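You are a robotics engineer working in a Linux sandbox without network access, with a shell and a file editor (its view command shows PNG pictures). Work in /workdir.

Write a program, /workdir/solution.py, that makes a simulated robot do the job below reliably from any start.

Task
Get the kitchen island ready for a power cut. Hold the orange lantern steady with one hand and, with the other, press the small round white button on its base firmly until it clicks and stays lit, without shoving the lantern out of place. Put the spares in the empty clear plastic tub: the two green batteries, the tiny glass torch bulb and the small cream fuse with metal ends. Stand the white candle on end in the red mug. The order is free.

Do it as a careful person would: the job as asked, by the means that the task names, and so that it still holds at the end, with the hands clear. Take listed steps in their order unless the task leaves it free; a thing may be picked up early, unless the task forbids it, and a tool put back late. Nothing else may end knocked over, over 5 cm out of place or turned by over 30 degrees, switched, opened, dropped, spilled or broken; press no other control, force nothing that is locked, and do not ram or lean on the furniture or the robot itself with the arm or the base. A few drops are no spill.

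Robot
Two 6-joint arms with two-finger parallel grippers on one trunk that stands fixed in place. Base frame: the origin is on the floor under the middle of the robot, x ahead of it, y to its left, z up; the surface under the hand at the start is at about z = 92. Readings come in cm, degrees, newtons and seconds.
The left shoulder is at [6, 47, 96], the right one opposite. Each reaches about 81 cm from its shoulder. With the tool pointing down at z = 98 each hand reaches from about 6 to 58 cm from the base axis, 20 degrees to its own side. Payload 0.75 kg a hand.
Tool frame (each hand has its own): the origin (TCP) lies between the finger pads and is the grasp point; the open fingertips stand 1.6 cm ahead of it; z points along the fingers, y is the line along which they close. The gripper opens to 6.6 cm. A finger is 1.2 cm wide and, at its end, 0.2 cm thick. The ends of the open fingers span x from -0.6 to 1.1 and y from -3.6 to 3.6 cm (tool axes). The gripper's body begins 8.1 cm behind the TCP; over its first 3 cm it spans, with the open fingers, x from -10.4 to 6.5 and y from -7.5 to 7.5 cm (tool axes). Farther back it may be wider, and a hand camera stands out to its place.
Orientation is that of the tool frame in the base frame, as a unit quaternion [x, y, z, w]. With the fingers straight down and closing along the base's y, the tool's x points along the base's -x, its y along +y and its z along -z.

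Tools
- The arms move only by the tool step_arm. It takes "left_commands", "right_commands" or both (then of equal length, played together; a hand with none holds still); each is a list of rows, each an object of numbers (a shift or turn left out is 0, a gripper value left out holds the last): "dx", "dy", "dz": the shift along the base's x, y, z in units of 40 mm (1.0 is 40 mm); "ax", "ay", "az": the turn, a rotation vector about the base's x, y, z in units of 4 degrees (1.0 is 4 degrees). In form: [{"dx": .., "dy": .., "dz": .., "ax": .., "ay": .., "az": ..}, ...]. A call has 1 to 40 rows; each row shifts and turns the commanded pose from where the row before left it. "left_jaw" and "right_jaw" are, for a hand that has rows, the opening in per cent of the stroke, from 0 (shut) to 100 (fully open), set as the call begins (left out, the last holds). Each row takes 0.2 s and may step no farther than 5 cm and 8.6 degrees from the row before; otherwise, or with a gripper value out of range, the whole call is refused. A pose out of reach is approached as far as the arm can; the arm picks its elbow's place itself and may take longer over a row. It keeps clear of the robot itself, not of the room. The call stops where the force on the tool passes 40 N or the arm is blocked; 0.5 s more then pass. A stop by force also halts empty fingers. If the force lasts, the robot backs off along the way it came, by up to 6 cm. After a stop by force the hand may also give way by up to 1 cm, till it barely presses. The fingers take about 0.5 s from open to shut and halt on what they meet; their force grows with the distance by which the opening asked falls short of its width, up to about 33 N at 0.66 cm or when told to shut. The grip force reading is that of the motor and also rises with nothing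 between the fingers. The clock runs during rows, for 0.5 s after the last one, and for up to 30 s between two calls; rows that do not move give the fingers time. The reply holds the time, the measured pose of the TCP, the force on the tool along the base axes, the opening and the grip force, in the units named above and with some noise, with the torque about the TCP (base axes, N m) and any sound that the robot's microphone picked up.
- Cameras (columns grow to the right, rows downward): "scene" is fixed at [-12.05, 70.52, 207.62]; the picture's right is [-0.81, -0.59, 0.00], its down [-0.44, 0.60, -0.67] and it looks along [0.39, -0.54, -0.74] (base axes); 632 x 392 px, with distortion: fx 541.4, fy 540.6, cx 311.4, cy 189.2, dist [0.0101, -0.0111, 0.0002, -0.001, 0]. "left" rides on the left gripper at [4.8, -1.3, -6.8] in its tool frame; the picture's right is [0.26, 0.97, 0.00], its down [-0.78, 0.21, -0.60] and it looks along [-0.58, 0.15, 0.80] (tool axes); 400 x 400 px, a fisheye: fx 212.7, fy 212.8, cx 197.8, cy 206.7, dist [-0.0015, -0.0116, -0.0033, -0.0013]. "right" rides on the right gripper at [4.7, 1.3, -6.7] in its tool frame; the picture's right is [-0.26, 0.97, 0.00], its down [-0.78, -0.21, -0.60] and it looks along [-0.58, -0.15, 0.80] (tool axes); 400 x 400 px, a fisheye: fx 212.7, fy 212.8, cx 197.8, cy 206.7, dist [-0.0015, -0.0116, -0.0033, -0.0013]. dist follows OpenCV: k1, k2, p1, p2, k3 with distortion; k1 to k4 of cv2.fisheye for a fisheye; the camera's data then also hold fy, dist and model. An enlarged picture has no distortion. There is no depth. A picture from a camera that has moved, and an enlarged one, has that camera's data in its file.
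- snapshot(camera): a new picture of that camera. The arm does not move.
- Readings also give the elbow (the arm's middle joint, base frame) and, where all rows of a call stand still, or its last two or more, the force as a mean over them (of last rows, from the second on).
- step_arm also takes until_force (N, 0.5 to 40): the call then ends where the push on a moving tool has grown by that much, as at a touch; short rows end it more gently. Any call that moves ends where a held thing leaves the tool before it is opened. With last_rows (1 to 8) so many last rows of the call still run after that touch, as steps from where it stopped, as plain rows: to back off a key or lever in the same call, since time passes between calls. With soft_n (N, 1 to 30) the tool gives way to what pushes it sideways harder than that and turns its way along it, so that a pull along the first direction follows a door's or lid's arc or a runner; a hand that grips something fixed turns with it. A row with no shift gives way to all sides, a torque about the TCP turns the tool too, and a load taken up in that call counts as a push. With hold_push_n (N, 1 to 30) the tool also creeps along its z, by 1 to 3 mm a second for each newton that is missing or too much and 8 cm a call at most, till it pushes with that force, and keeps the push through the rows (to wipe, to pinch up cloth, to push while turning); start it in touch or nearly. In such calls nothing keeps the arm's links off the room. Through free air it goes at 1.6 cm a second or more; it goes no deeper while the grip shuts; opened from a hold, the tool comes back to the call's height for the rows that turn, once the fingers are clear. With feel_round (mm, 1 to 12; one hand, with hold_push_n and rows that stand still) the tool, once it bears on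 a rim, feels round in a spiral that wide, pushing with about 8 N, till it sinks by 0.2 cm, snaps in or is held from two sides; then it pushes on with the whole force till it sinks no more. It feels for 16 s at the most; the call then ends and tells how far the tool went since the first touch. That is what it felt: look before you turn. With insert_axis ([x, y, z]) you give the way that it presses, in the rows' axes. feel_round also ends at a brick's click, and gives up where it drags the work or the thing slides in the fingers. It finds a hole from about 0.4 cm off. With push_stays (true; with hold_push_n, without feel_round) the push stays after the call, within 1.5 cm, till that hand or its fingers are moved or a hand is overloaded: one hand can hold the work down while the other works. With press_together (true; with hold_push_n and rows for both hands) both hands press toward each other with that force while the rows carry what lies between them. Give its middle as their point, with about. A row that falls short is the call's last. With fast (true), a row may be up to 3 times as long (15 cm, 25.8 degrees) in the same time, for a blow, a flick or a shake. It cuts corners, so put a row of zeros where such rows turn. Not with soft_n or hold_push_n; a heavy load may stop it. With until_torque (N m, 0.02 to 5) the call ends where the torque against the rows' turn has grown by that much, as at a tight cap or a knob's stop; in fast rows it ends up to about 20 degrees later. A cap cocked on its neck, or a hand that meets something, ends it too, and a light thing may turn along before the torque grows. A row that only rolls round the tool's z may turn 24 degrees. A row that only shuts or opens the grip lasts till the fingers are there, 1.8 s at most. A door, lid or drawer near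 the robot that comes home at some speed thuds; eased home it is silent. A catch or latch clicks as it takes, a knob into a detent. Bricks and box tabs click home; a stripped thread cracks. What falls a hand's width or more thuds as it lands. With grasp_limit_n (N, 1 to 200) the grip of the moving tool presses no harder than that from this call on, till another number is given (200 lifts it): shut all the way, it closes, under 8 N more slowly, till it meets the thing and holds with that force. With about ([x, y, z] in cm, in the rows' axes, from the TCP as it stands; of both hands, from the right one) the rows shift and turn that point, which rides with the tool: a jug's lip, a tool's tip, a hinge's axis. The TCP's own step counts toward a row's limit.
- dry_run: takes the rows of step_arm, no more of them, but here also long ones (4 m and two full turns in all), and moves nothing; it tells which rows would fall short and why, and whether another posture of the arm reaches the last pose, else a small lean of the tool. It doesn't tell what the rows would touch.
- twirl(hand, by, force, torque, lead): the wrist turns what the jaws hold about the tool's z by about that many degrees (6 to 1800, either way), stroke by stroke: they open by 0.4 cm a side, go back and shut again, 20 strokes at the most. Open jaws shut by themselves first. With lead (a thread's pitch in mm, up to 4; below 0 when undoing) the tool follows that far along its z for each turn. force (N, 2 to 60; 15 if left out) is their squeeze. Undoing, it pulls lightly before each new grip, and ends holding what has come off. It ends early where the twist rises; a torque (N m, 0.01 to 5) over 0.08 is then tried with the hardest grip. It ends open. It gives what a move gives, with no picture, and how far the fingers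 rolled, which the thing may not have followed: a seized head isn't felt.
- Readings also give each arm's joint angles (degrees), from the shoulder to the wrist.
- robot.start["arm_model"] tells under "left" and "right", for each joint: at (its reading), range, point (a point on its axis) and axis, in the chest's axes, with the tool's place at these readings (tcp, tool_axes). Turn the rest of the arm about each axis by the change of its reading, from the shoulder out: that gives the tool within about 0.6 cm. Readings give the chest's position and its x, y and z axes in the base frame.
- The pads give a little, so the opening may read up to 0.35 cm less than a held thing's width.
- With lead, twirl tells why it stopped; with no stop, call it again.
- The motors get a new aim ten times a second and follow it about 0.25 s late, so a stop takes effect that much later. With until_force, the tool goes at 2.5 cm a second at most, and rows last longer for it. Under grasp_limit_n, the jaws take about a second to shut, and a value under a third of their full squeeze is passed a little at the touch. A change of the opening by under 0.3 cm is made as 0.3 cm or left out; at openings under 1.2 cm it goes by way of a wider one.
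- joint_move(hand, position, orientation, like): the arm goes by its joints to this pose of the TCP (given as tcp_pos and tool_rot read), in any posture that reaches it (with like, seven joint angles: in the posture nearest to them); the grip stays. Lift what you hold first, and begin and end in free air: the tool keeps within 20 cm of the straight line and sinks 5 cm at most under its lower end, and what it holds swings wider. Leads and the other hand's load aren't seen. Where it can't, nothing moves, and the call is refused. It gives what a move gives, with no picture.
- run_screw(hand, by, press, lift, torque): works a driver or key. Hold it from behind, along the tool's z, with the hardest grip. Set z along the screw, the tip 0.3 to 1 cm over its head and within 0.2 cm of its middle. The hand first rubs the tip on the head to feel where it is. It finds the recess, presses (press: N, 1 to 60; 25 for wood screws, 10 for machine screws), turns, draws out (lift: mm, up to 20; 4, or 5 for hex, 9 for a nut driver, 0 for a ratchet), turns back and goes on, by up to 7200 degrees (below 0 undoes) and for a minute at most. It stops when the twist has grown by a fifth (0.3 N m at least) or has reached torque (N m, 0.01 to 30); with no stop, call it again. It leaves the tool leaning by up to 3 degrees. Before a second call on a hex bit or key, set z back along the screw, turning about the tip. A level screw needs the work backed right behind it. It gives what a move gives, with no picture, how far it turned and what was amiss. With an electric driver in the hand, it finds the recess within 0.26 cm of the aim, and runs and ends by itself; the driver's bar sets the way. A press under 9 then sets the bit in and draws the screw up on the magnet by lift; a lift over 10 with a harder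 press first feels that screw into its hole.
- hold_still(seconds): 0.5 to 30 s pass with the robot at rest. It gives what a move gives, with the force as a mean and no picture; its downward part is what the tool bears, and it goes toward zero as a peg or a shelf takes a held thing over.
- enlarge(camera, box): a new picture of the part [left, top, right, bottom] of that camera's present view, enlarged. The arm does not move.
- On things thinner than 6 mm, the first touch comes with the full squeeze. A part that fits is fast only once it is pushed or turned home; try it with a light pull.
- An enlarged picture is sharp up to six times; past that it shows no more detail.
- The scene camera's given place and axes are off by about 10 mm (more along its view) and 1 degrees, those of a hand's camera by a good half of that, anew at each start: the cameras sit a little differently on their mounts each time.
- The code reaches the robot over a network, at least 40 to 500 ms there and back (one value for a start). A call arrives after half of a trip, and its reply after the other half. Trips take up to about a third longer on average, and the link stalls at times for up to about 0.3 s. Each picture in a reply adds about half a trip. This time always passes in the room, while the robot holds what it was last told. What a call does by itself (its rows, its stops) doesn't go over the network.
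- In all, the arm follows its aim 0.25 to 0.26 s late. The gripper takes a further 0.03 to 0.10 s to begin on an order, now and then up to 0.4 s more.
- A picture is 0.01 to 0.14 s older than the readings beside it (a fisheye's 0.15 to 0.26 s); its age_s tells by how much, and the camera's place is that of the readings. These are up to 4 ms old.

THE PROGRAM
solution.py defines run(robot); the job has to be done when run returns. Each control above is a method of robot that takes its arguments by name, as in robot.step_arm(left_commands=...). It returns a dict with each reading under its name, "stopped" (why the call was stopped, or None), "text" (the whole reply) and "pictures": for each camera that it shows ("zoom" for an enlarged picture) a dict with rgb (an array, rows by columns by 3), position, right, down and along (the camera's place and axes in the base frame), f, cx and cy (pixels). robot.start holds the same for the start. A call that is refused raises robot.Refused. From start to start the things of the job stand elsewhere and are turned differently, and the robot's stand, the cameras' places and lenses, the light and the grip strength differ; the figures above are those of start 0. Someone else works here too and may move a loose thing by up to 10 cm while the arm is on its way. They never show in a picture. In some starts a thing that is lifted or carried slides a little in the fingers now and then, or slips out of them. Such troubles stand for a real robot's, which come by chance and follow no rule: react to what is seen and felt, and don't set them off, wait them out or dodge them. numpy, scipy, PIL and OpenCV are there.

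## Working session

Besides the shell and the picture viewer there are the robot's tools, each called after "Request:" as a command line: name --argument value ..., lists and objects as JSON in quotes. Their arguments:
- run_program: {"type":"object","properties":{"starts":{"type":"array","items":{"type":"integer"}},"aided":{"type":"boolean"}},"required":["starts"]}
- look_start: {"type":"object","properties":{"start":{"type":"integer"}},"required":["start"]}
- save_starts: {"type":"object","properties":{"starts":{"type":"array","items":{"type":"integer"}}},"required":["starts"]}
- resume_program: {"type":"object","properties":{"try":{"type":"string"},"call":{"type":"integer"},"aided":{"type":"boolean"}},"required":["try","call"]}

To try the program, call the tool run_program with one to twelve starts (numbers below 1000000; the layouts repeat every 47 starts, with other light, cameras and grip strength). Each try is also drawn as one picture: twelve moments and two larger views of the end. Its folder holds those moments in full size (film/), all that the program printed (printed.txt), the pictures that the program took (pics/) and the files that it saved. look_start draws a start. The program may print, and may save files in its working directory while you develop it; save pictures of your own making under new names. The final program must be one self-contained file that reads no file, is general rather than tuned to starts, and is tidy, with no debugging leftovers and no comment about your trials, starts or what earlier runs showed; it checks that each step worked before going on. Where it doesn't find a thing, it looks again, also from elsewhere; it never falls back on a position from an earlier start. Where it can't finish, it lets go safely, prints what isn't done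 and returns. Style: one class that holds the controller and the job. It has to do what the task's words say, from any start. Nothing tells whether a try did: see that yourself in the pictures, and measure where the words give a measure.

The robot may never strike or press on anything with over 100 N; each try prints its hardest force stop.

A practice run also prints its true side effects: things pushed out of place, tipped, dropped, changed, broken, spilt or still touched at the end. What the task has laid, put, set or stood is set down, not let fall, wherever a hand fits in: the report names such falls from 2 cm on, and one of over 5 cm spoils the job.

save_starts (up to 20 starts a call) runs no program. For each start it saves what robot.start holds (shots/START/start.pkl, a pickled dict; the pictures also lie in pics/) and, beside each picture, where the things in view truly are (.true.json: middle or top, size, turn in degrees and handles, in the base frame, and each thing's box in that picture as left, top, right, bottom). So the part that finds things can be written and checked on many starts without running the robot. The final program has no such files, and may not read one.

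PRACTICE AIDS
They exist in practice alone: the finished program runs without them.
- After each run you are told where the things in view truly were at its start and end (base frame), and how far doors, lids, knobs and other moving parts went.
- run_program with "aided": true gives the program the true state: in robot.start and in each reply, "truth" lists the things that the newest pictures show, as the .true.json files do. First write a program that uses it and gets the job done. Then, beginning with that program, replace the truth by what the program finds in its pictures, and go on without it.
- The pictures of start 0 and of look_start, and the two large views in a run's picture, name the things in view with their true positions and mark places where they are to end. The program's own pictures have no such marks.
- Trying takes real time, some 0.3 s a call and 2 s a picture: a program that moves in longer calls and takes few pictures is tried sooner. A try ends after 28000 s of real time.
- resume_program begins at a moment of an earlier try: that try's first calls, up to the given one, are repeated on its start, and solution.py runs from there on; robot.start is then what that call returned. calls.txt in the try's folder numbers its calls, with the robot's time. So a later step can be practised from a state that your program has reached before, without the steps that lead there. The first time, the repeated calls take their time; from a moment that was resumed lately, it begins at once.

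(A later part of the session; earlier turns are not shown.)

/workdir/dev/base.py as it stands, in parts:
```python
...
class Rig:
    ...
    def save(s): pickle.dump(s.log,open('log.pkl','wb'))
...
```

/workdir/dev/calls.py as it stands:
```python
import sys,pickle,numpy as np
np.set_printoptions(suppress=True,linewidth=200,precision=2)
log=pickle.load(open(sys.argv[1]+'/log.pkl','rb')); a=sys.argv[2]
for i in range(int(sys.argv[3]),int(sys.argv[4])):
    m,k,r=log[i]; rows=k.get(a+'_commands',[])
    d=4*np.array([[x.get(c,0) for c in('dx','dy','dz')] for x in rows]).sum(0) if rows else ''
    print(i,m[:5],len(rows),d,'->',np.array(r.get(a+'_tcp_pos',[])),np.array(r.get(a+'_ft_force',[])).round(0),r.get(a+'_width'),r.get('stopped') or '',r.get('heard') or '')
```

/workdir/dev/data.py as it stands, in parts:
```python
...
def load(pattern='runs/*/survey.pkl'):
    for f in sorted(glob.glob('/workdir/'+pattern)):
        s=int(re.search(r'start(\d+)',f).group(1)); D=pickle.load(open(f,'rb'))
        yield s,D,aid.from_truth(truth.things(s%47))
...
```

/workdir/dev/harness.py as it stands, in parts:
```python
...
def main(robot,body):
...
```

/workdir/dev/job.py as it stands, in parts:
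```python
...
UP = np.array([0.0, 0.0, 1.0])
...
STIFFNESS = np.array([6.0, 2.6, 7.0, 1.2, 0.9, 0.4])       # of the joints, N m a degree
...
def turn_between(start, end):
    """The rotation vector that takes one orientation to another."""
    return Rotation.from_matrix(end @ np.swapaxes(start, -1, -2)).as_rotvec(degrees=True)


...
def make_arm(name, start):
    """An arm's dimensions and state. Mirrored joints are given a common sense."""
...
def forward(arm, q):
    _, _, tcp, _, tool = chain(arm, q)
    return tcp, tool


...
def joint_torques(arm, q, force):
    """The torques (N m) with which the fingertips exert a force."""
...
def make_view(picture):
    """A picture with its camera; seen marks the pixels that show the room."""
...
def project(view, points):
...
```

```bash
cd /workdir; for s in 4 0; do echo == $s; tail -n +10 runs/016_start$s/log.txt | cut -c1-200; done
```

```text
== 4
  28     48s recover
  30     63s light_lantern
  32     63s  see_lantern lantern(47.5,-21.4,0.0,66) 0.60 err(-0.6,-0.3,-1) z13.4 t0
  32     63s  plan_press none
  32     63s  pressing_pose lantern(47.5,-21.4,0.0,66) -> lantern(47.5,-21.4,0.0,207)
  34     63s  see_lantern lantern(47.5,-21.4,0.0,66) 0.61 err(-0.6,-0.3,-1) z13.4 t0
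  34     63s  plan_stroke right 24/24 lift 0 cost 0.4 y_z 0.89
  34     63s  stroke lantern * *
  34     63s   take_handle right lantern *
  35     79s    jaw right 3.8 -> 3.79 F 0.1 tip [ 25.71 -47.22  26.01] z [ 0.34 -0.   -0.94] q [ -0. -37.  98.  -0. 100.   0.]
  38     85s    detect lantern ('lantern(47.5,-21.4,0.0,66)', 0.59, 'err(-0.6,-0.3,-1) z13.4 t0')
  38     85s    see_lantern lantern(47.5,-21.4,0.0,66) 0.61 err(-0.6,-0.3,-1) z13.4 t0
  42     92s    jaw right 0 -> 0.76 F 27.1 tip [ 48.75 -21.48  25.47] z [ 0.7  -0.57 -0.43] q [ 54.  23.  57. -65.  97. 166.]
  43     92s   take_handle seen lantern(47.5,-21.4,-0.5,65) 0.50 [([48.0, -21.1, 105.5], 67.0, 0), -0.0]
  45     94s   bear [0. 0. 6.] moved [-0.01  0.03  0.03] F [  0.9   1.6 -13.8] [([48.0, -21.1, 105.5], 67.0, 0), -0.0]
  49    117s   before set down [([47.3, -21.8, 105.5], -160.0, 0), -0.0] 0.73
  51    119s   bear [0. 0. 0.] moved [-0.02  0.02 -0.03] F [-19.8  -0.7  -2.4] [([47.3, -21.8, 105.5], -160.0, 0), -0.0]
  51    119s   release right 3.8
  52    122s    jaw right 3.8 -> 3.83 F 0.0 tip [ 45.89 -20.93  25.31] z [-0.19  0.88 -0.44] q [ 9. 18. 64. 65. 96.  2.]
  55    126s   let_go_of_handle [([47.3, -21.7, 105.4], -160.0, 0), -0.0]
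  58    129s  detect lantern ('lantern(46.8,-22.1,0.0,-163)', 0.47, 'err(-0.5,-0.4,-3) z13.4 t0')
  58    129s  see_lantern lantern(46.6,-22.1,0.0,-160) 0.44 err(-0.7,-0.4,0) z13.4 t0
  58    129s  plan_press left 3.4 push [ 0.02 -0.54  0.84] q [ -63.   35.   80.   98.   17. -145.] hold z [-0.8 -0.  -0.6] q [ 38. -10.  92. -19.  47.  24.]
  59    134s  jaw left 0 -> 0.0 F 20.8 tip [26.23 46.87 26.4 ] z [ 0.34 -0.01 -0.94] q [  0. -36.  96.  -0. 100.   1.]
  59    134s  take_handle right lantern *
  62    138s   detect lantern ('lantern(46.8,-22.1,0.0,-162)', 0.47, 'err(-0.5,-0.4,-2) z13.4 t0')
  62    138s   see_lantern lantern(46.6,-22.1,0.0,-160) 0.45 err(-0.7,-0.4,0) z13.4 t0
  66    144s   jaw right 0 -> 0.97 F 27.1 tip [ 46.34 -22.05  24.97] z [ 0.75  0.28 -0.59] q [ 38.  -9.  93. -20.  46.  25.]
  67    144s  take_handle seen lantern(46.6,-21.9,-0.3,-159) 0.35 [([47.3, -21.7, 105.4], -160.0, 0), -0.0]
  70    154s  bear [ -0.  -0. -12.] moved [-0.09 -0.1  -0.94] F [-2.2  0.  14.5] [([47.3, -21.7, 105.4], -160.0, 0), -0.0]
  75    158s  find_button [-0.05  0.1  -0.46] [([47.3, -21.7, 105.4], -160.0, 0), -0.0]
  78    164s    push [ 0.03 -0.32 -0.09] F [  1. -18.   5.] heard None 
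  79    165s    push [ 0.02 -0.09 -0.06] F [  1. -20.   5.] heard None 
  80    167s    push [ 0.01  0.01 -0.1 ] F [  1. -20.   4.] heard None 
   SOUND 81 heard click
  82    169s    push [-0.02  0.23 -0.04] F [  0. -22.   5.] heard click [([47.3, -21.7, 105.4], -160.0, 0), 0.24]
  84    171s    push [-0.08  0.28  0.01] F [  0. -22.   4.] heard None [([47.3, -21.8, 105.4], -160.0, 0), 0.29]
  86    173s    push [0.   0.35 0.06] F [  1. -14.   5.] heard None [([47.3, -21.8, 105.4], -160.0, 0), 0.37]
  88    175s    push [0.03 0.39 0.07] F [  1. -23.   5.] heard None [([47.3, -21.8, 105.4], -160.0, 0), 0.4]
  90    177s    push [ 0.11 -0.28 -1.93] F [-2. 16. -8.] heard None [([47.3, -21.8, 105.4], -160.0, 0), -0.0]
Setback: something is in the left hand's way.
  92    181s recover
  94    183s  before set down [([47.3, -21.8, 105.4], -160.0, 0), -0.0] 0.61
  96    185s  bear [0. 0. 0.] moved [-0.04  0.02  0.05] F [5.1 4.6 0.8] [([47.3, -21.8, 105.4], -160.0, 0), -0.0]
  96    185s  release right 3.8
  97    187s   jaw right 3.8 -> 3.83 F 0.1 tip [ 46.23 -22.24  24.06] z [ 0.73  0.27 -0.62] q [ 38.  -9.  93. -18.  47.  24.]
 100    191s  let_go_of_handle [([47.3, -21.8, 105.4], -160.0, 0), -0.0]
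 103    201s light_lantern
 103    201s recover
 105    204s restore_lantern
 107    204s  detect lantern ('lantern(46.8,-22.2,0.0,-161)', 0.46, 'err(-0.5,-0.4,-1) z13.4 t0')
 107    204s  see_lantern lantern(46.7,-22.1,0.0,-160) 0.44 err(-0.6,-0.3,-0) z13.4 t0
 107    204s  plan_stroke right 23/23 lift 0 cost 0.4 y_z 0.89
 107    204s  stroke lantern * *
 107    204s   take_handle right lantern *
 110    209s    detect lantern ('lantern(46.8,-22.1,0.0,-160)', 0.47, 'err(-0.5,-0.3,-0) z13.4 t0')
 110    209s    see_lantern lantern(46.7,-22.1,0.0,-161) 0.44 err(-0.6,-0.3,-1) z13.4 t0
 116    218s    jaw right 0 -> 0.7 F 26.7 tip [ 45.86 -20.82  25.27] z [-0.15  0.89 -0.44] q [ 9. 16. 67. 64. 93.  2.]
 117    218s   take_handle seen lantern(46.9,-21.9,-0.5,-161) 0.57 [([47.3, -21.8, 105.4], -160.0, 0), -0.0]
 119    220s   bear [0. 0. 6.] moved [ 0.02 -0.05  0.04] F [20.1  3.8 -0.3] [([47.3, -21.8, 105.4], -160.0, 0), -0.0]
 123    242s   before set down [([47.8, -20.7, 105.4], 67.0, 0), -0.0] 0.69
 125    245s   bear [0. 0. 0.] moved [ 0.03  0.01 -0.02] F [ -7.5 -11.6   0.2] [([47.8, -20.7, 105.4], 66.0, 0), -0.0]
 125    245s   release right 3.8
 126    246s    jaw right 3.8 -> 3.79 F 0.1 tip [ 48.98 -20.8   24.69] z [ 0.74 -0.51 -0.44] q [ 54.  20.  62. -64.  92. 167.]
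 129    250s   let_go_of_handle [([47.8, -20.7, 105.4], 66.0, 0), -0.0]
 132    256s  detect lantern ('lantern(47.3,-21.0,0.0,66)', 0.63, 'err(-0.5,-0.3,-0) z13.4 t0')
 132    256s  see_lantern lantern(47.3,-21.0,0.0,66) 0.61 err(-0.5,-0.3,-0) z13.4 t0
 132    256s recover
 134    259s recover
real time 546 cpu 40
== 0
  28     54s recover
  30     69s light_lantern
  31     69s  see_lantern lantern(50.9,-6.6,0.0,165) 0.71 err(0.5,-0.9,-1) z13.4 t0
  31     69s  plan_press none
  31     69s  pressing_pose lantern(50.9,-6.6,0.0,165) -> lantern(50.3,-5.7,0.0,213)
  32     69s  see_lantern lantern(50.9,-6.6,0.0,165) 0.71 err(0.5,-0.9,-1) z13.4 t0
  32     69s  plan_stroke left 5/8 lift 0 cost 3.4 y_z -0.95
  32     69s  plan_stroke right 8/8 lift 0 cost 0.9 y_z -0.35
  32     69s  stroke lantern * *
  32     69s   take_handle right lantern *
  33     74s    jaw right 3.8 -> 3.8 F 0.0 tip [ 27.86 -46.78  25.76] z [ 0.34  0.   -0.94] q [  1. -34.  96.  -0.  98.   1.]
  35     80s    detect lantern ('lantern(50.9,-6.5,0.0,165)', 0.72, 'err(0.5,-0.8,-1) z13.4 t0')
  35     80s    see_lantern lantern(50.9,-6.6,0.0,165) 0.72 err(0.5,-0.9,-1) z13.4 t0
  39     85s    jaw right 0 -> 0.99 F 32.7 tip [50.96 -6.66 25.71] z [ 0.96 -0.16 -0.24] q [ 61.  30.  53. -73.  73. -81.]
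  40     85s   take_handle seen lantern(51.2,-6.8,-0.2,165) 0.29 [([50.4, -6.1, 105.4], 161.0, 0), -0.0]
  42     87s   bear [0. 0. 6.] moved [-0.01  0.05  0.13] F [ -7.3 -11.8 -21.6] [([50.5, -5.9, 105.5], 162.0, 0), -0.0]
  44     96s   before set down [([50.0, -5.1, 105.4], -151.0, 0), -0.0] 0.99
  46     97s   bear [0. 0. 0.] moved [-0.01 -0.02 -0.03] F [1.7 5.8 3.7] [([50.0, -5.1, 105.4], -151.0, 0), -0.0]
  46     97s   release right 3.8
  47     99s    jaw right 3.8 -> 3.77 F 0.0 tip [50.36 -6.1  25.56] z [ 0.77  0.6  -0.24] q [  45.    7.   88.  -42.   11. -116.]
  50    103s   let_go_of_handle [([50.0, -5.1, 105.4], -151.0, 0), -0.0]
  52    110s  detect lantern ('lantern(50.5,-6.0,0.0,-151)', 0.74, 'err(0.5,-0.9,-0) z13.4 t0')
  52    110s  see_lantern lantern(50.5,-6.0,0.0,-151) 0.74 err(0.5,-0.9,-0) z13.4 t0
  52    110s  plan_press left 2.6 push [ 0.08 -0.64  0.76] q [ -56.   18.  106.  104.   26. -159.] hold z [-0.96  0.   -0.28] q [ 50.   9.  82. -54.  26.  56.]
  53    113s  jaw left 0 -> 0.0 F 25.6 tip [ 5.55 67.57 27.14] z [-0.    0.34 -0.94] q [ 91. -35.  94.  -0. 101.   2.]
  53    113s  take_handle right lantern *
  55    118s   detect lantern ('lantern(50.5,-6.0,0.0,-151)', 0.73, 'err(0.5,-0.9,-0) z13.4 t0')
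  55    118s   see_lantern lantern(50.5,-6.0,0.0,-151) 0.73 err(0.5,-0.9,-0) z13.4 t0
  59    123s   jaw right 0 -> 0.96 F 33.0 tip [50.2  -6.33 26.13] z [ 0.85  0.44 -0.28] q [ 50.   9.  82. -54.  27.  56.]
  60    123s  take_handle seen lantern(50.5,-6.2,0.4,-152) 0.33 [([50.0, -5.1, 105.4], -151.0, 0), -0.0]
Setback: the left arm has no clear way.
  60    123s recover
  62    127s  before set down [([50.0, -5.1, 105.4], -151.0, 0), -0.0] 0.96
  64    128s  bear [0. 0. 0.] moved [0.   0.01 0.  ] F [-4.  -7.2  1.6] [([50.0, -5.1, 105.4], -151.0, 0), -0.0]
  64    128s  release right 3.8
  65    130s   jaw right 3.8 -> 3.77 F 0.0 tip [50.26 -6.3  26.04] z [ 0.85  0.45 -0.28] q [ 50.   9.  82. -54.  27.  56.]
  68    133s  let_go_of_handle [([50.0, -5.1, 105.4], -151.0, 0), -0.0]
  70    138s light_lantern
  71    138s  detect lantern ('lantern(50.6,-6.0,0.0,-152)', 0.74, 'err(0.6,-0.9,-1) z13.4 t0')
  71    138s  see_lantern lantern(50.6,-6.0,0.0,-152) 0.74 err(0.6,-0.9,-1) z13.4 t0
  71    138s  plan_press left 2.6 push [ 0.03 -0.61  0.79] q [ -58.   21.  109.  123.   36. -162.] hold z [-0.95  0.   -0.31] q [  50.    9.   82.  -50.   27. -127.]
  71    138s  pressing_pose lantern(50.6,-6.0,0.0,-152) -> lantern(50.6,-6.0,0.0,-152)
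  72    138s  detect lantern ('lantern(50.5,-6.0,0.0,-151)', 0.73, 'err(0.5,-0.9,-0) z13.4 t0')
  72    138s  see_lantern lantern(50.5,-6.0,0.0,-152) 0.73 err(0.5,-0.9,-1) z13.4 t0
  72    138s  plan_press left 2.5 push [ 0.02 -0.64  0.77] q [ -58.   20.  107.  113.   32. -156.] hold z [-0.93  0.   -0.36] q [ 50.  10.  78. -41.  31.  45.]
  73    143s  jaw left 0 -> 0.0 F 25.8 tip [ 5.57 67.57 27.19] z [-0.    0.34 -0.94] q [ 91. -35.  93.  -0. 101.   2.]
  73    143s  take_handle right lantern *
  75    147s   detect lantern ('lantern(50.5,-6.0,0.0,-151)', 0.72, 'err(0.5,-0.9,-0) z13.4 t0')
  75    147s   see_lantern lantern(50.5,-6.0,0.0,-151) 0.72 err(0.5,-0.9,-0) z13.4 t0
  79    153s   jaw right 0 -> 0.96 F 33.4 tip [49.9  -6.5  26.26] z [ 0.83  0.43 -0.36] q [ 50.   9.  78. -42.  32.  45.]
  80    153s  take_handle seen lantern(50.4,-6.3,0.5,-152) 0.36 [([50.0, -5.1, 105.4], -151.0, 0), -0.0]
  84    170s  bear [ -0.  -0. -12.] moved [-0.    0.01 -0.05] F [-0.5 -0.3 17.3] [([50.0, -5.1, 105.4], -151.0, 0), -0.0]
  90    174s  find_button [-0.1   0.08  0.21] [([50.0, -5.1, 105.4], -151.0, 0), -0.0]
  93    179s    push [-0.05 -0.3  -0.02] F [  2. -16.   2.] heard None 
  94    180s    push [-0.09 -0.13 -0.02] F [  2. -17.   2.] heard None 
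   SOUND 95 heard click
  96    182s    push [-0.13  0.09 -0.03] F [  3. -19.   2.] heard click [([50.0, -5.1, 105.4], -152.0, 0), 0.22]
  98    184s    push [-0.13  0.19 -0.01] F [  1. -19.   2.] heard None [([50.0, -5.1, 105.4], -152.0, 0), 0.29]
 100    186s    push [-0.06  0.28  0.05] F [  2. -12.   3.] heard None [([50.0, -5.1, 105.4], -152.0, 0), 0.39]
 102    187s    push [-0.07  0.29  0.05] F [ -0. -13.   1.] heard None [([50.0, -5.1, 105.4], -152.0, 0), 0.4]
 104    189s    push [-0.1  -0.07 -0.61] F [ 0. 10. -1.] heard None [([50.0, -5.1, 105.4], -152.0, 0), 0.05]
 107    192s  before set down [([50.0, -5.1, 105.4], -152.0, 0), -0.0] 0.96
 109    194s  bear [0. 0. 0.] moved [ 0.03 -0.04  0.06] F [ 3.5  4.7 -1.5] [([50.1, -5.2, 105.4], -152.0, 0), -0.0]
 109    194s  release right 3.8
 110    195s   jaw right 3.8 -> 3.77 F 0.1 tip [50.08 -6.73 26.29] z [ 0.83  0.43 -0.36] q [ 50.   9.  78. -42.  33.  46.]
 114    200s  let_go_of_handle [([50.1, -5.1, 105.4], -152.0, 0), -0.0]
 114    200s recover
 119    218s restore_lantern
 120    218s  detect lantern ('lantern(50.6,-6.0,0.0,-152)', 0.76, 'err(0.5,-0.9,-0) z13.4 t0')
 120    218s  see_lantern lantern(50.6,-6.0,0.0,-152) 0.75 err(0.5,-0.9,-0) z13.4 t0
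 120    218s  plan_stroke left 7/8 lift 0 cost 2.4 y_z 0.97
 120    218s  plan_stroke right 8/8 lift 0 cost 0.9 y_z -0.32
 120    218s  stroke lantern * *
 120    218s   take_handle right lantern *
 122    225s    detect lantern ('lantern(50.6,-5.9,0.0,-152)', 0.74, 'err(0.5,-0.8,-0) z13.4 t0')
 122    225s    see_lantern lantern(50.6,-5.9,0.0,-152) 0.74 err(0.5,-0.8,-0) z13.4 t0
 128    233s    jaw right 0 -> 0.96 F 32.5 tip [50.51 -5.96 25.89] z [ 0.81  0.52 -0.25] q [  48.    8.   85.  -53.   19. -107.]
 129    233s   take_handle seen lantern(50.9,-6.0,-0.0,-153) 0.34 [([50.1, -5.1, 105.4], -154.0, 0), -0.0]
 131    235s   bear [0. 0. 6.] moved [-0.04  0.1   0.04] F [10.6 10.3 -7.8] [([50.0, -5.0, 105.4], -153.0, 0), -0.0]
 133    241s   before set down [([50.0, -5.7, 105.4], 164.0, 0), -0.0] 0.96
 135    243s   bear [0. 0. 0.] moved [ 0.03 -0.01 -0.01] F [4.4 4.1 6.1] [([50.0, -5.8, 105.4], 164.0, 0), -0.0]
 135    243s   release right 3.8
 136    244s    jaw right 3.8 -> 3.77 F 0.1 tip [50.66 -6.52 25.81] z [ 0.95 -0.17 -0.26] q [ 61.  31.  50. -72.  75. -86.]
 139    248s   let_go_of_handle [([50.0, -5.8, 105.4], 164.0, 0), -0.0]
 141    253s  detect lantern ('lantern(50.6,-6.7,0.0,164)', 0.71, 'err(0.6,-0.9,-0) z13.4 t0')
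 141    253s  see_lantern lantern(50.6,-6.7,0.0,164) 0.71 err(0.6,-0.9,-0) z13.4 t0
 141    253s recover
 143    256s recover
real time 525 cpu 38
```

```bash
cd /workdir; python3 - <<'E'
import pickle,numpy as np,cv2
from PIL import Image
ims=[]
for s,ns in((4,(31,33,131,136)),(0,(31,52,120,145))):
    log=pickle.load(open(f'runs/016_start{s}/log.pkl','rb'))
    row=[]
    for i in ns:
        while log[i][0]!='enlarge': i-=1
        p=log[i][2]['pictures']['zoom']['rgb']; row.append(cv2.putText(cv2.resize(p,(632*2//3,392*2//3),interpolation=cv2.INTER_AREA),str(i),(2,16),0,0.6,(0,255,0),2))
    ims.append(np.hstack(row))
Image.fromarray(np.vstack(ims)).save('/tmp/a.png')
print(log[95][2]['text'][-300:])
E
cat runs/016_start4/printed.txt | tail -5; ls runs/016_start4 runs/016_start4/film
```

```text
_force: 32.8
right_joint angles: [50.1, 9.3, 0.0, 77.9, -38.7, 32.6, 49.4]
right_elbow: [12.89, -38.79, 124.6]
left joints allow a turn about the tool's z of: [320.0, -30.0]
chest position: [-0.03, 0.03, 96.0]
chest axes: [[1.0, 0.0, 0.0003], [0.0, 1.0, -0.0003], [-0.0003, 0.0003, 1.0]]
heard: click
runs/016_start4:
calls.txt
film
film.png
log.pkl
log.txt
pics
printed.txt
solution.py
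survey.pkl

runs/016_start4/film:
00_0s.png
01_26s.png
02_63s.png
03_94s.png
04_119s.png
05_143s.png
06_159s.png
07_173s.png
08_185s.png
09_218s.png
10_245s.png
11_263s.png
```

View /tmp/a.png

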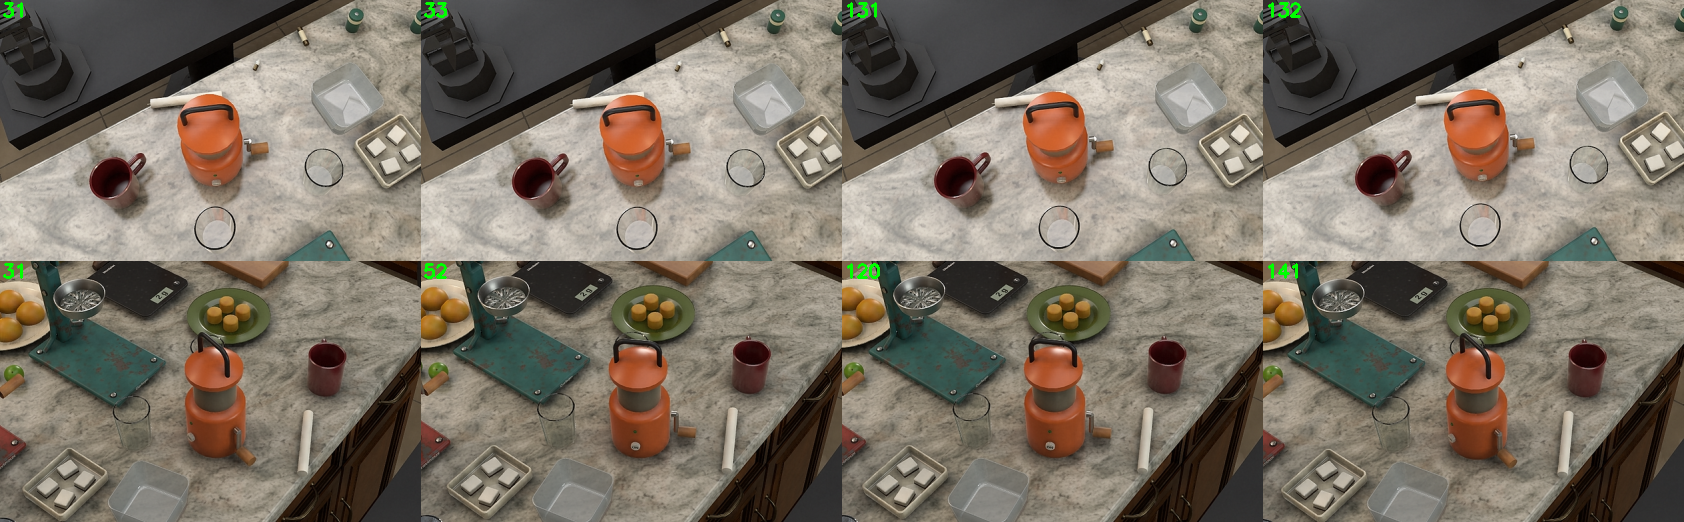

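```bash
cd /workdir; python3 - <<'E'
import pickle,numpy as np,cv2
from PIL import Image
ims=[]
for s,ns,c in((0,(52,72,120,122),(330,245)),(4,(31,33,131,132),(320,240))):
    log=pickle.load(open(f'runs/016_start{s}/log.pkl','rb'))
    row=[]
    for i in ns:
        while log[i][0]!='enlarge': i-=1
        p=log[i][2]['pictures']['zoom']['rgb'][c[1]-70:c[1]+70,c[0]-60:c[0]+60]; row.append(cv2.putText(cv2.resize(p,None,fx=3.3,fy=3.3,interpolation=cv2.INTER_CUBIC),str(i),(2,16),0,0.6,(0,255,0),2))
    ims.append(np.hstack(row))
Image.fromarray(np.vstack(ims)).save('/tmp/a.png')
E
```

```text
(no output)
```

View /tmp/a.png

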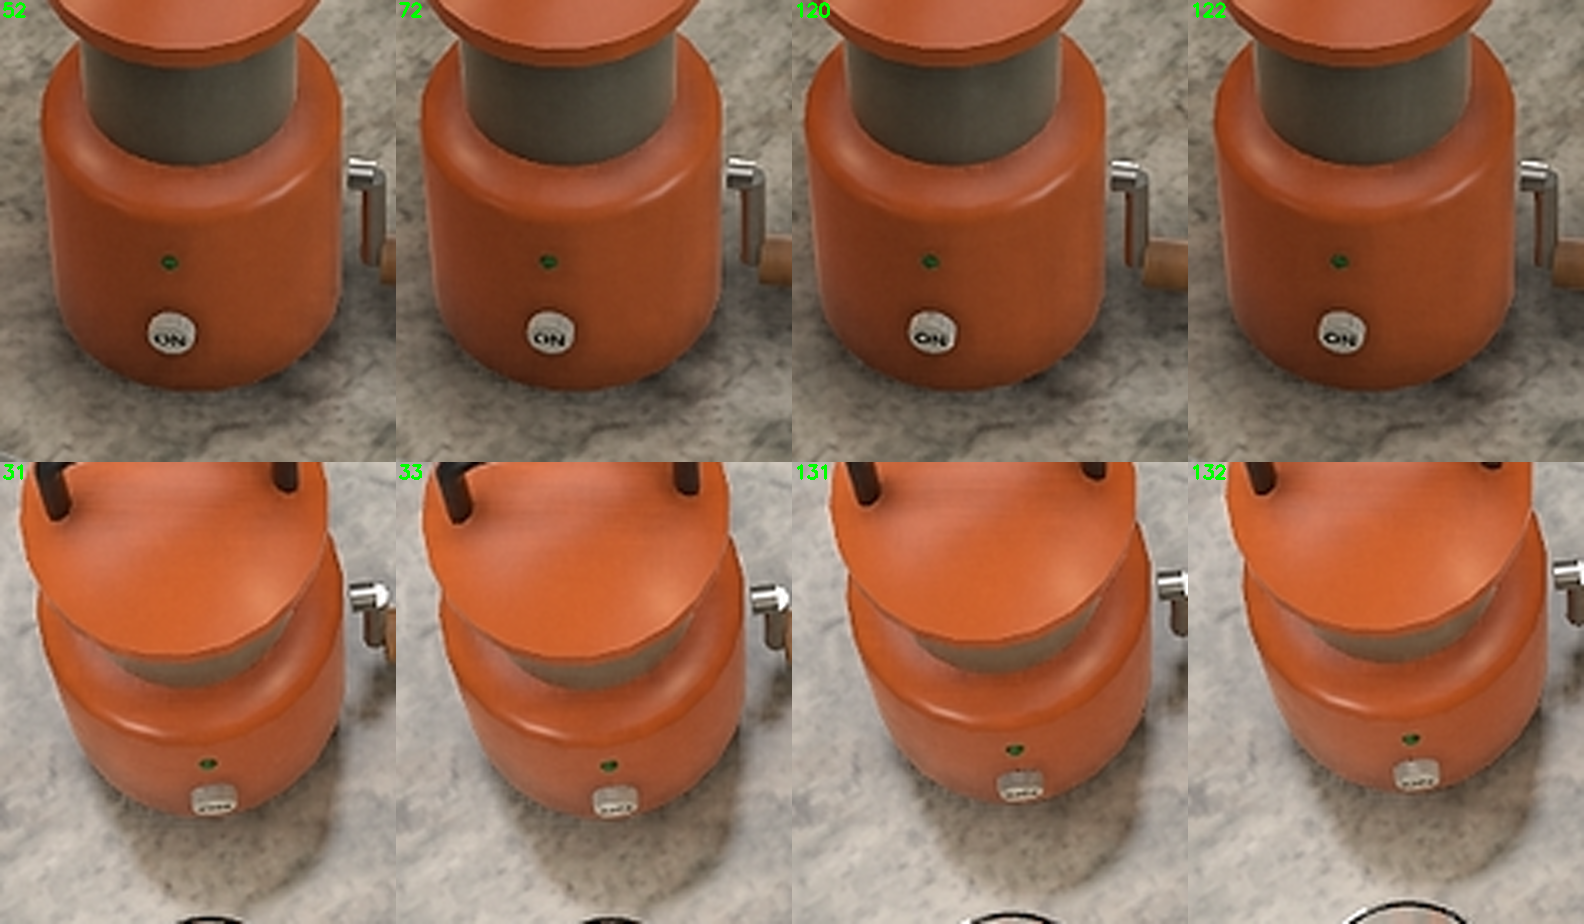

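```bash
cd /workdir; sed -n 88,106p runs/016_start0/calls.txt | cut -c1-200; python3 dev/calls.py runs/016_start0 left 90 106; python3 dev/calls.py runs/016_start0 right 82 106; python3 - <<'E'
import pickle
log=pickle.load(open('/workdir/runs/016_start0/log.pkl','rb'))
for i in (90,102,104,143):
    for t in log[i][2].get('truth',[]):
        if 'lantern' in t['name']: print(i,t)
print([k for k in log[102][2]], [k for k in log[101][2]])
E
```

```text
88 173.2 s snapshot
89 174.5 s step_arm
90 174.6 s snapshot
91 175.9 s step_arm
92 177.1 s step_arm
93 178.7 s step_arm
94 180.3 s step_arm
95 182.0 s step_arm
96 182.1 s snapshot
97 183.7 s step_arm
98 183.9 s snapshot
99 185.5 s step_arm
100 185.6 s snapshot
101 187.3 s step_arm
102 187.4 s snapshot
103 189.1 s step_arm
104 189.2 s snapshot
105 190.8 s step_arm
106 192.1 s step_arm
90 snaps 0  -> [] [] None  
91 step_ 3 [ 0.35 -0.37  0.03] -> [46.63  2.21 98.27] [-10.  13.   1.] 0.0  
92 step_ 3 [ 0.23 -0.42  0.  ] -> [46.92  1.73 98.2 ] [-10.  12.   1.] 0.0  
93 step_ 5 [ 0.1  -0.17  0.01] -> [47.01  1.66 98.22] [-10.  13.   2.] 0.0  
94 step_ 5 [ 0.08 -0.18  0.  ] -> [47.13  1.54 98.22] [-10.  14.   2.] 0.0  
95 step_ 5 [ 0.06 -0.18  0.  ] -> [47.27  1.37 98.2 ] [-12.  15.   2.] 0.0  click
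96 snaps 0  -> [] [] None  
97 step_ 5 [-0.05 -0.11  0.03] -> [47.32  1.3  98.21] [-10.  17.   2.] 0.0  
98 snaps 0  -> [] [] None  
99 step_ 5 [-0.06 -0.11  0.03] -> [47.3   1.18 98.27] [-7. 10.  3.] 0.0  
100 snaps 0  -> [] [] None  
101 step_ 5 [-0.06 -0.11  0.03] -> [47.32  1.17 98.27] [-6. 11.  1.] 0.0  
102 snaps 0  -> [] [] None  
103 step_ 5 [-0.07  0.86 -0.1 ] -> [47.17  1.48 97.63] [ 4. -9. -1.] 0.0  
104 snaps 0  -> [] [] None  
105 step_ 5 [-1.98  3.51  2.12] -> [45.26  4.84 98.71] [ 10. -15.  -5.] 0.0  
82 step_ 0  -> [ 48.29  -6.86 118.56] [-3. -0.  6.] 0.96  
83 step_ 5 [ 0.49  0.15 -4.21] -> [ 48.29  -6.85 118.5 ] [-0. -0. 17.] 0.96  
84 snaps 0  -> [] [] None  
85 snaps 0  -> [] [] None  
86 step_ 0  -> [ 48.29  -6.85 118.5 ] [-3.  0. 17.] 0.96  
87 step_ 0  -> [ 48.29  -6.85 118.5 ] [-0. -0. 18.] 0.96  
88 snaps 0  -> [] [] None  
89 step_ 0  -> [ 48.29  -6.85 118.5 ] [-1.  1. 17.] 0.96  
90 snaps 0  -> [] [] None  
91 step_ 0  -> [ 48.29  -6.85 118.5 ] [ 1.  1. 18.] 0.96  
92 step_ 0  -> [ 48.29  -6.85 118.5 ] [-0.  1. 20.] 0.96  
93 step_ 0  -> [ 48.3   -6.85 118.5 ] [-0.  2. 19.] 0.96  
94 step_ 0  -> [ 48.3   -6.85 118.5 ] [ 0.  2. 19.] 0.96  
95 step_ 0  -> [ 48.3   -6.86 118.5 ] [ 0.  1. 20.] 0.96  click
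96 snaps 0  -> [] [] None  
97 step_ 0  -> [ 48.31  -6.86 118.49] [ 0.  3. 20.] 0.96  
98 snaps 0  -> [] [] None  
99 step_ 0  -> [ 48.31  -6.86 118.49] [ 0.  2. 19.] 0.96  
100 snaps 0  -> [] [] None  
101 step_ 0  -> [ 48.31  -6.87 118.49] [ 1.  3. 21.] 0.96  
102 snaps 0  -> [] [] None  
103 step_ 0  -> [ 48.31  -6.86 118.49] [ 1.  3. 21.] 0.96  
104 snaps 0  -> [] [] None  
105 step_ 0  -> [ 48.31  -6.86 118.49] [-0.  2. 21.] 0.96  
90 {'name': 'wind-up lantern', 'centre': [50.0, -5.1, 105.4], 'size': [12.0, 12.0, 26.8], 'yaw': -151.0, 'tilt': 0, 'foot_top_z': [92.0, 118.8], 'handles': [[50.0, -5.1, 118.2]]}
90 {'name': 'lantern switch', 'centre': [47.0, 0.5, 96.5], 'handles': [[46.8, 0.8, 96.5]], 'moves': 'slides', 'axis': [0.48, -0.88, 0.0], 'now': -0.0, 'shut_open': [0.0, 0.4]}
90 {'name': 'lantern crank', 'centre': [42.2, -9.5, 95.5], 'handles': [[41.7, -9.8, 94.6]], 'moves': 'turns', 'axis': [0.88, 0.48, 0.0], 'pivot': [44.6, -8.0, 99.8], 'now': -1.3, 'shut_open': [0.0, 360.0]}
102 {'name': 'wind-up lantern', 'centre': [50.0, -5.1, 105.4], 'size': [12.0, 12.0, 26.8], 'yaw': -152.0, 'tilt': 0, 'foot_top_z': [92.0, 118.8], 'handles': [[50.0, -5.1, 118.2]]}
102 {'name': 'lantern switch', 'centre': [47.2, 0.1, 96.5], 'handles': [[47.0, 0.4, 96.5]], 'moves': 'slides', 'axis': [0.47, -0.88, 0.0], 'now': 0.4, 'shut_open': [0.0, 0.4]}
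102 {'name': 'lantern crank', 'centre': [42.2, -9.4, 95.5], 'handles': [[41.7, -9.7, 94.6]], 'moves': 'turns', 'axis': [0.88, 0.47, 0.0], 'pivot': [44.6, -8.0, 99.8], 'now': -1.3, 'shut_open': [0.0, 360.0]}
104 {'name': 'wind-up lantern', 'centre': [50.0, -5.1, 105.4], 'size': [12.0, 12.0, 26.8], 'yaw': -152.0, 'tilt': 0, 'foot_top_z': [92.0, 118.8], 'handles': [[50.0, -5.1, 118.2]]}
104 {'name': 'lantern switch', 'centre': [47.0, 0.4, 96.5], 'handles': [[46.9, 0.7, 96.5]], 'moves': 'slides', 'axis': [0.47, -0.88, 0.0], 'now': 0.05, 'shut_open': [0.0, 0.4]}
104 {'name': 'lantern crank', 'centre': [42.2, -9.4, 95.5], 'handles': [[41.7, -9.7, 94.6]], 'moves': 'turns', 'axis': [0.88, 0.47, 0.0], 'pivot': [44.7, -8.0, 99.8], 'now': -1.3, 'shut_open': [0.0, 360.0]}
143 {'name': 'wind-up lantern', 'centre': [50.0, -5.8, 105.4], 'size': [12.0, 12.0, 26.8], 'yaw': 164.0, 'tilt': 0, 'foot_top_z': [92.0, 118.8], 'handles': [[50.0, -5.8, 118.2]]}
143 {'name': 'lantern switch', 'centre': [51.7, 0.3, 96.5], 'handles': [[51.8, 0.7, 96.5]], 'moves': 'slides', 'axis': [-0.27, -0.96, 0.0], 'now': -0.0, 'shut_open': [0.0, 0.4]}
['stopped', 'text', 'taken', 'truth', 'pictures'] ['stopped', 'text', 'time', 'left_tcp_pos', 'left_tool_rot', 'left_ft_force', 'left_mean force', 'left_ft_torque', 'left_width', 'left_finger_force', 'left_joint angles', 'left_elbow', 'right_tcp_pos', 'right_tool_rot', 'right_ft_force', 'right_mean force', 'right_ft_torque', 'right_width', 'right_finger_force', 'right_joint angles', 'right_elbow', "left joints allow a turn about the tool's z of", 'chest position', 'chest axes', 'truth', 'pictures']
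```

```bash
cd /workdir; cat > solution.py <<'E'
import sys; sys.path.insert(0,'/workdir/dev')
import harness, pickle
from job import *
def body(r):
    start=pickle.load(open('/workdir/runs/016_start0/log.pkl','rb'))[0][2]
    L,Rr=make_arm('left',start),make_arm('right',start); inward=np.array([0.47,-0.88,0]); pics=[]
    last=[r.hold_still(seconds=0.5)]
    def look(tag):
        z=r.enlarge(camera='scene',box=BOX); h=r.snapshot(camera='left')
        T=[(t.get('now'),t['centre']) for t in z['truth'] if 'switch' in t['name'] or 'wind' in t['name']]
        print(tag,T,last[0]['left_ft_force'],last[0]['right_ft_force'],last[0]['left_tcp_pos'],last[0].get('heard'))
        pics.append((tag,z['pictures']['zoom']['rgb'],h['pictures']['left']['rgb']))
    def push(arm,F):
        q=np.array(last[0][arm.name+'_joint angles'])[arm.joints]*arm.sense
        p,R=forward(arm,np.array([q,q+joint_torques(arm,q,F)/STIFFNESS])); d=np.r_[p[1]-p[0],turn_between(R[0],R[1])]/12
        last[0]=r.step_arm(**{arm.name+'_commands':[dict(zip(('dx','dy','dz','ax','ay','az'),d.tolist()))]*3+[{'dx':0.0}]*2})
    def move(d): last[0]=r.step_arm(left_commands=[dict(zip(('dx','dy','dz'),(np.array(d)/16).tolist()))]*4+[{'dx':0.0}]*2)
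    u=project(make_view(start['pictures']['scene']),np.array([49,-3,102.])); BOX=[int(u[0]-55),int(u[1]-34),int(u[0]+55),int(u[1]+34)]
    look('pressed'); last[0]=r.hold_still(seconds=6); look('held 6 s')
    push(Rr,-8*UP)
    for i in range(4):
        push(L,4*inward); look(f'+{4*i+4} N')
    last[0]=r.hold_still(seconds=4); look('held')
    push(L,-16*inward); move(-2.5*inward); look('released')
    last[0]=r.hold_still(seconds=4); look('waited')
    for i in range(5): move(0.6*inward); look('again')
    move(-3*inward); look('released again')
    pickle.dump(pics,open('pics.pkl','wb'))
def run(robot): harness.main(robot,body)
E
```

```text
(no output)
```

Request:
resume_program --try "016_start0" --call 102 --aided true

```text
start 0: the program ran to its end; ended at 231 s after 47 calls; force stops 0; side effects: lantern is still touched; picture: runs/017_start0/film.png
truly, at the start (base frame, cm): wind-up lantern middle [50.4, -5.7, 105.4], turned 166.0 degrees; lantern switch middle [52.0, 0.5, 96.5], slid to -0.0 (shut 0.0, open 0.4); torch battery middle [40.3, 36.5, 95.0], turned -170.0 degrees; food tub middle [48.6, 16.7, 95.5], turned -78.0 degrees; torch battery middle [50.4, 39.7, 95.0], turned 106.0 degrees; torch bulb middle [44.0, 27.0, 92.6], turned -65.0 degrees; cartridge fuse middle [33.8, 26.2, 92.7], turned 15.0 degrees; household candle middle [34.2, -14.4, 93.0], turned -152.0 degrees; red mug middle [41.3, -32.7, 96.5], turned -53.0 degrees; lantern crank middle [41.8, -3.5, 95.5], turned to 0.0 degrees (shut 0.0, open 360.0); island gadget cupboard right drawer middle [46.8, -51.7, 76.8], slid to 0.0 (shut 0.0, open 30.0); coconut piece middle [63.7, 19.3, 93.1], turned 96.0 degrees; juice glass middle [63.0, 5.0, 96.8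], turned 90.0 degrees; coconut piece middle [63.7, 24.7, 93.1], turned 105.0 degrees; fried plantain piece middle [67.6, -38.4, 93.9], turned 90.0 degrees
truly, at the end (base frame, cm): wind-up lantern middle [50.3, -5.5, 105.4], turned -152.0 degrees; lantern switch middle [47.3, 0.1, 96.5], slid to -0.0 (shut 0.0, open 0.4); torch battery middle [40.3, 36.5, 95.0], turned -170.0 degrees; food tub middle [48.6, 16.7, 95.5], turned -78.0 degrees; torch battery middle [50.4, 39.7, 95.0], turned 106.0 degrees; torch bulb middle [44.0, 27.0, 92.6], turned -65.0 degrees; cartridge fuse middle [33.8, 26.2, 92.7], turned 15.0 degrees; household candle middle [34.2, -14.4, 93.0], turned -152.0 degrees; red mug middle [41.3, -32.7, 96.5], turned -53.0 degrees; lantern crank middle [42.5, -9.8, 95.5], turned to -1.3 degrees (shut 0.0, open 360.0); juice glass middle [63.0, 5.0, 96.8], turned 90.0 degrees; island gadget cupboard left drawer middle [46.8, -10.4, 76.8], slid to 0.0 (shut 0.0, open 30.0); coconut piece middle [63.7, 19.3, 93.1], turned 96.0 degrees; juice glass middle [62.0, -18.0, 96.8], turned 90.0 degrees; prep dish middle [66.0, 22.0, 93.2], turned 90.0 degrees; coconut piece middle [68.3, 19.3, 93.1], turned 78.0 degrees
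truly, parts that move: lantern switch slides from 0 (shut) to 4 (open) mm: -0 at the start, -0 to 4 on the way, -0 at the end; lantern crank turns from 0 (shut) to 360 (open) degrees: 0 at the start, -1.4 to 0 on the way, -1.3 at the end; island gadget cupboard right drawer slides from 0 (shut) to 300 (open) mm: 0 at the start, 0 to 0 on the way, 0 at the end; island bowl cupboard right drawer slides from 0 (shut) to 300 (open) mm: 0 at the start, 0 to 0 on the way, 0 at the end; island gadget cupboard left drawer slides from 0 (shut) to 300 (open) mm: 0 at the start, 0 to 0 on the way, 0 at the end
```

```bash
cd /workdir; d=$(ls -d runs/017*); cat $d/log.txt | cut -c1-250; python3 - <<E
import pickle,numpy as np,cv2
from PIL import Image
P=pickle.load(open('$d/pics.pkl','rb')); P=[P[i] for i in (0,1,5,6,7,8,13,14)]
c=[np.vstack([cv2.putText(np.ascontiguousarray(z[20:372,166:466]),t,(2,16),0,0.6,(0,255,0),2),cv2.resize(h,(300,300),interpolation=cv2.INTER_AREA)]) for t,z,h in P]
Image.fromarray(np.vstack([np.hstack(c[:4]),np.hstack(c[4:])])).save('/tmp/a.png')
E
```

```text
pressed [(None, [50.0, -5.1, 105.4])] [-6.4, 11.8, 1.6] [0.4, 2.6, 20.6] [47.35, 1.15, 98.24] None
held 6 s [(None, [50.0, -5.2, 105.4]), (0.4, [47.2, 0.1, 96.5])] [-6.2, 10.3, 1.8] [0.4, 3.6, 20.2] [47.39, 1.13, 98.24] None
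+4 N [(None, [50.1, -5.3, 105.4]), (0.33, [47.4, 0.0, 96.5])] [-7.9, 16.6, 1.5] [-8.3, -5.8, 19.7] [47.3, 1.03, 98.15] None
+8 N [(None, [50.1, -5.3, 105.4]), (0.4, [47.4, 0.0, 96.5])] [-7.5, 12.4, 1.9] [-9.6, -6.3, 20.5] [47.29, 0.91, 98.24] None
+12 N [(None, [50.2, -5.3, 105.4]), (0.4, [47.4, -0.1, 96.5])] [-15.7, 22.7, 1.6] [-7.1, -6.8, 20.4] [47.22, 0.77, 98.12] None
+16 N [(None, [50.3, -5.4, 105.4]), (0.4, [47.5, -0.2, 96.5])] [-9.6, 18.1, 2.6] [-6.2, -6.3, 20.3] [47.24, 0.68, 98.21] None
held [(None, [50.3, -5.4, 105.4]), (0.4, [47.5, -0.2, 96.5])] [-8.2, 17.1, 2.8] [-5.6, -7.1, 20.8] [47.23, 0.64, 98.16] None
released [(None, [50.3, -5.5, 105.4]), (-0.0, [47.3, 0.1, 96.5])] [9.2, -15.4, -6.1] [-6.0, -5.1, 22.4] [46.01, 2.8, 96.61] None
waited [(None, [50.3, -5.5, 105.4]), (-0.0, [47.3, 0.1, 96.5])] [5.6, -10.1, -4.7] [-6.1, -4.5, 21.7] [46.02, 2.88, 96.67] None
again [(None, [50.3, -5.5, 105.4]), (-0.0, [47.3, 0.1, 96.5])] [-4.6, 7.3, -3.2] [-5.5, -4.9, 20.8] [46.22, 2.6, 97.34] None
again [(None, [50.3, -5.5, 105.4]), (-0.0, [47.3, 0.1, 96.5])] [-7.3, 12.5, 2.4] [-5.2, -4.8, 21.2] [46.56, 2.18, 98.34] None
again [(None, [50.3, -5.5, 105.4]), (-0.0, [47.3, 0.1, 96.5])] [-8.7, 12.6, 0.9] [-5.1, -4.6, 21.8] [46.92, 1.66, 98.34] None
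again [(None, [50.3, -5.5, 105.4]), (-0.0, [47.3, 0.1, 96.5])] [-10.0, 13.4, 1.7] [-5.9, -5.0, 21.9] [47.21, 1.19, 98.35] None
   SOUND 42 heard click
again [(None, [50.3, -5.5, 105.4]), (0.4, [47.5, -0.2, 96.5])] [-12.1, 17.8, 3.2] [-5.1, -4.9, 21.3] [47.48, 0.76, 98.23] click
released again [(None, [50.3, -5.5, 105.4]), (-0.0, [47.3, 0.1, 96.5])] [9.5, -14.1, -4.9] [-5.1, -4.7, 21.5] [46.03, 2.78, 96.56] None
real time 108 cpu 1
```

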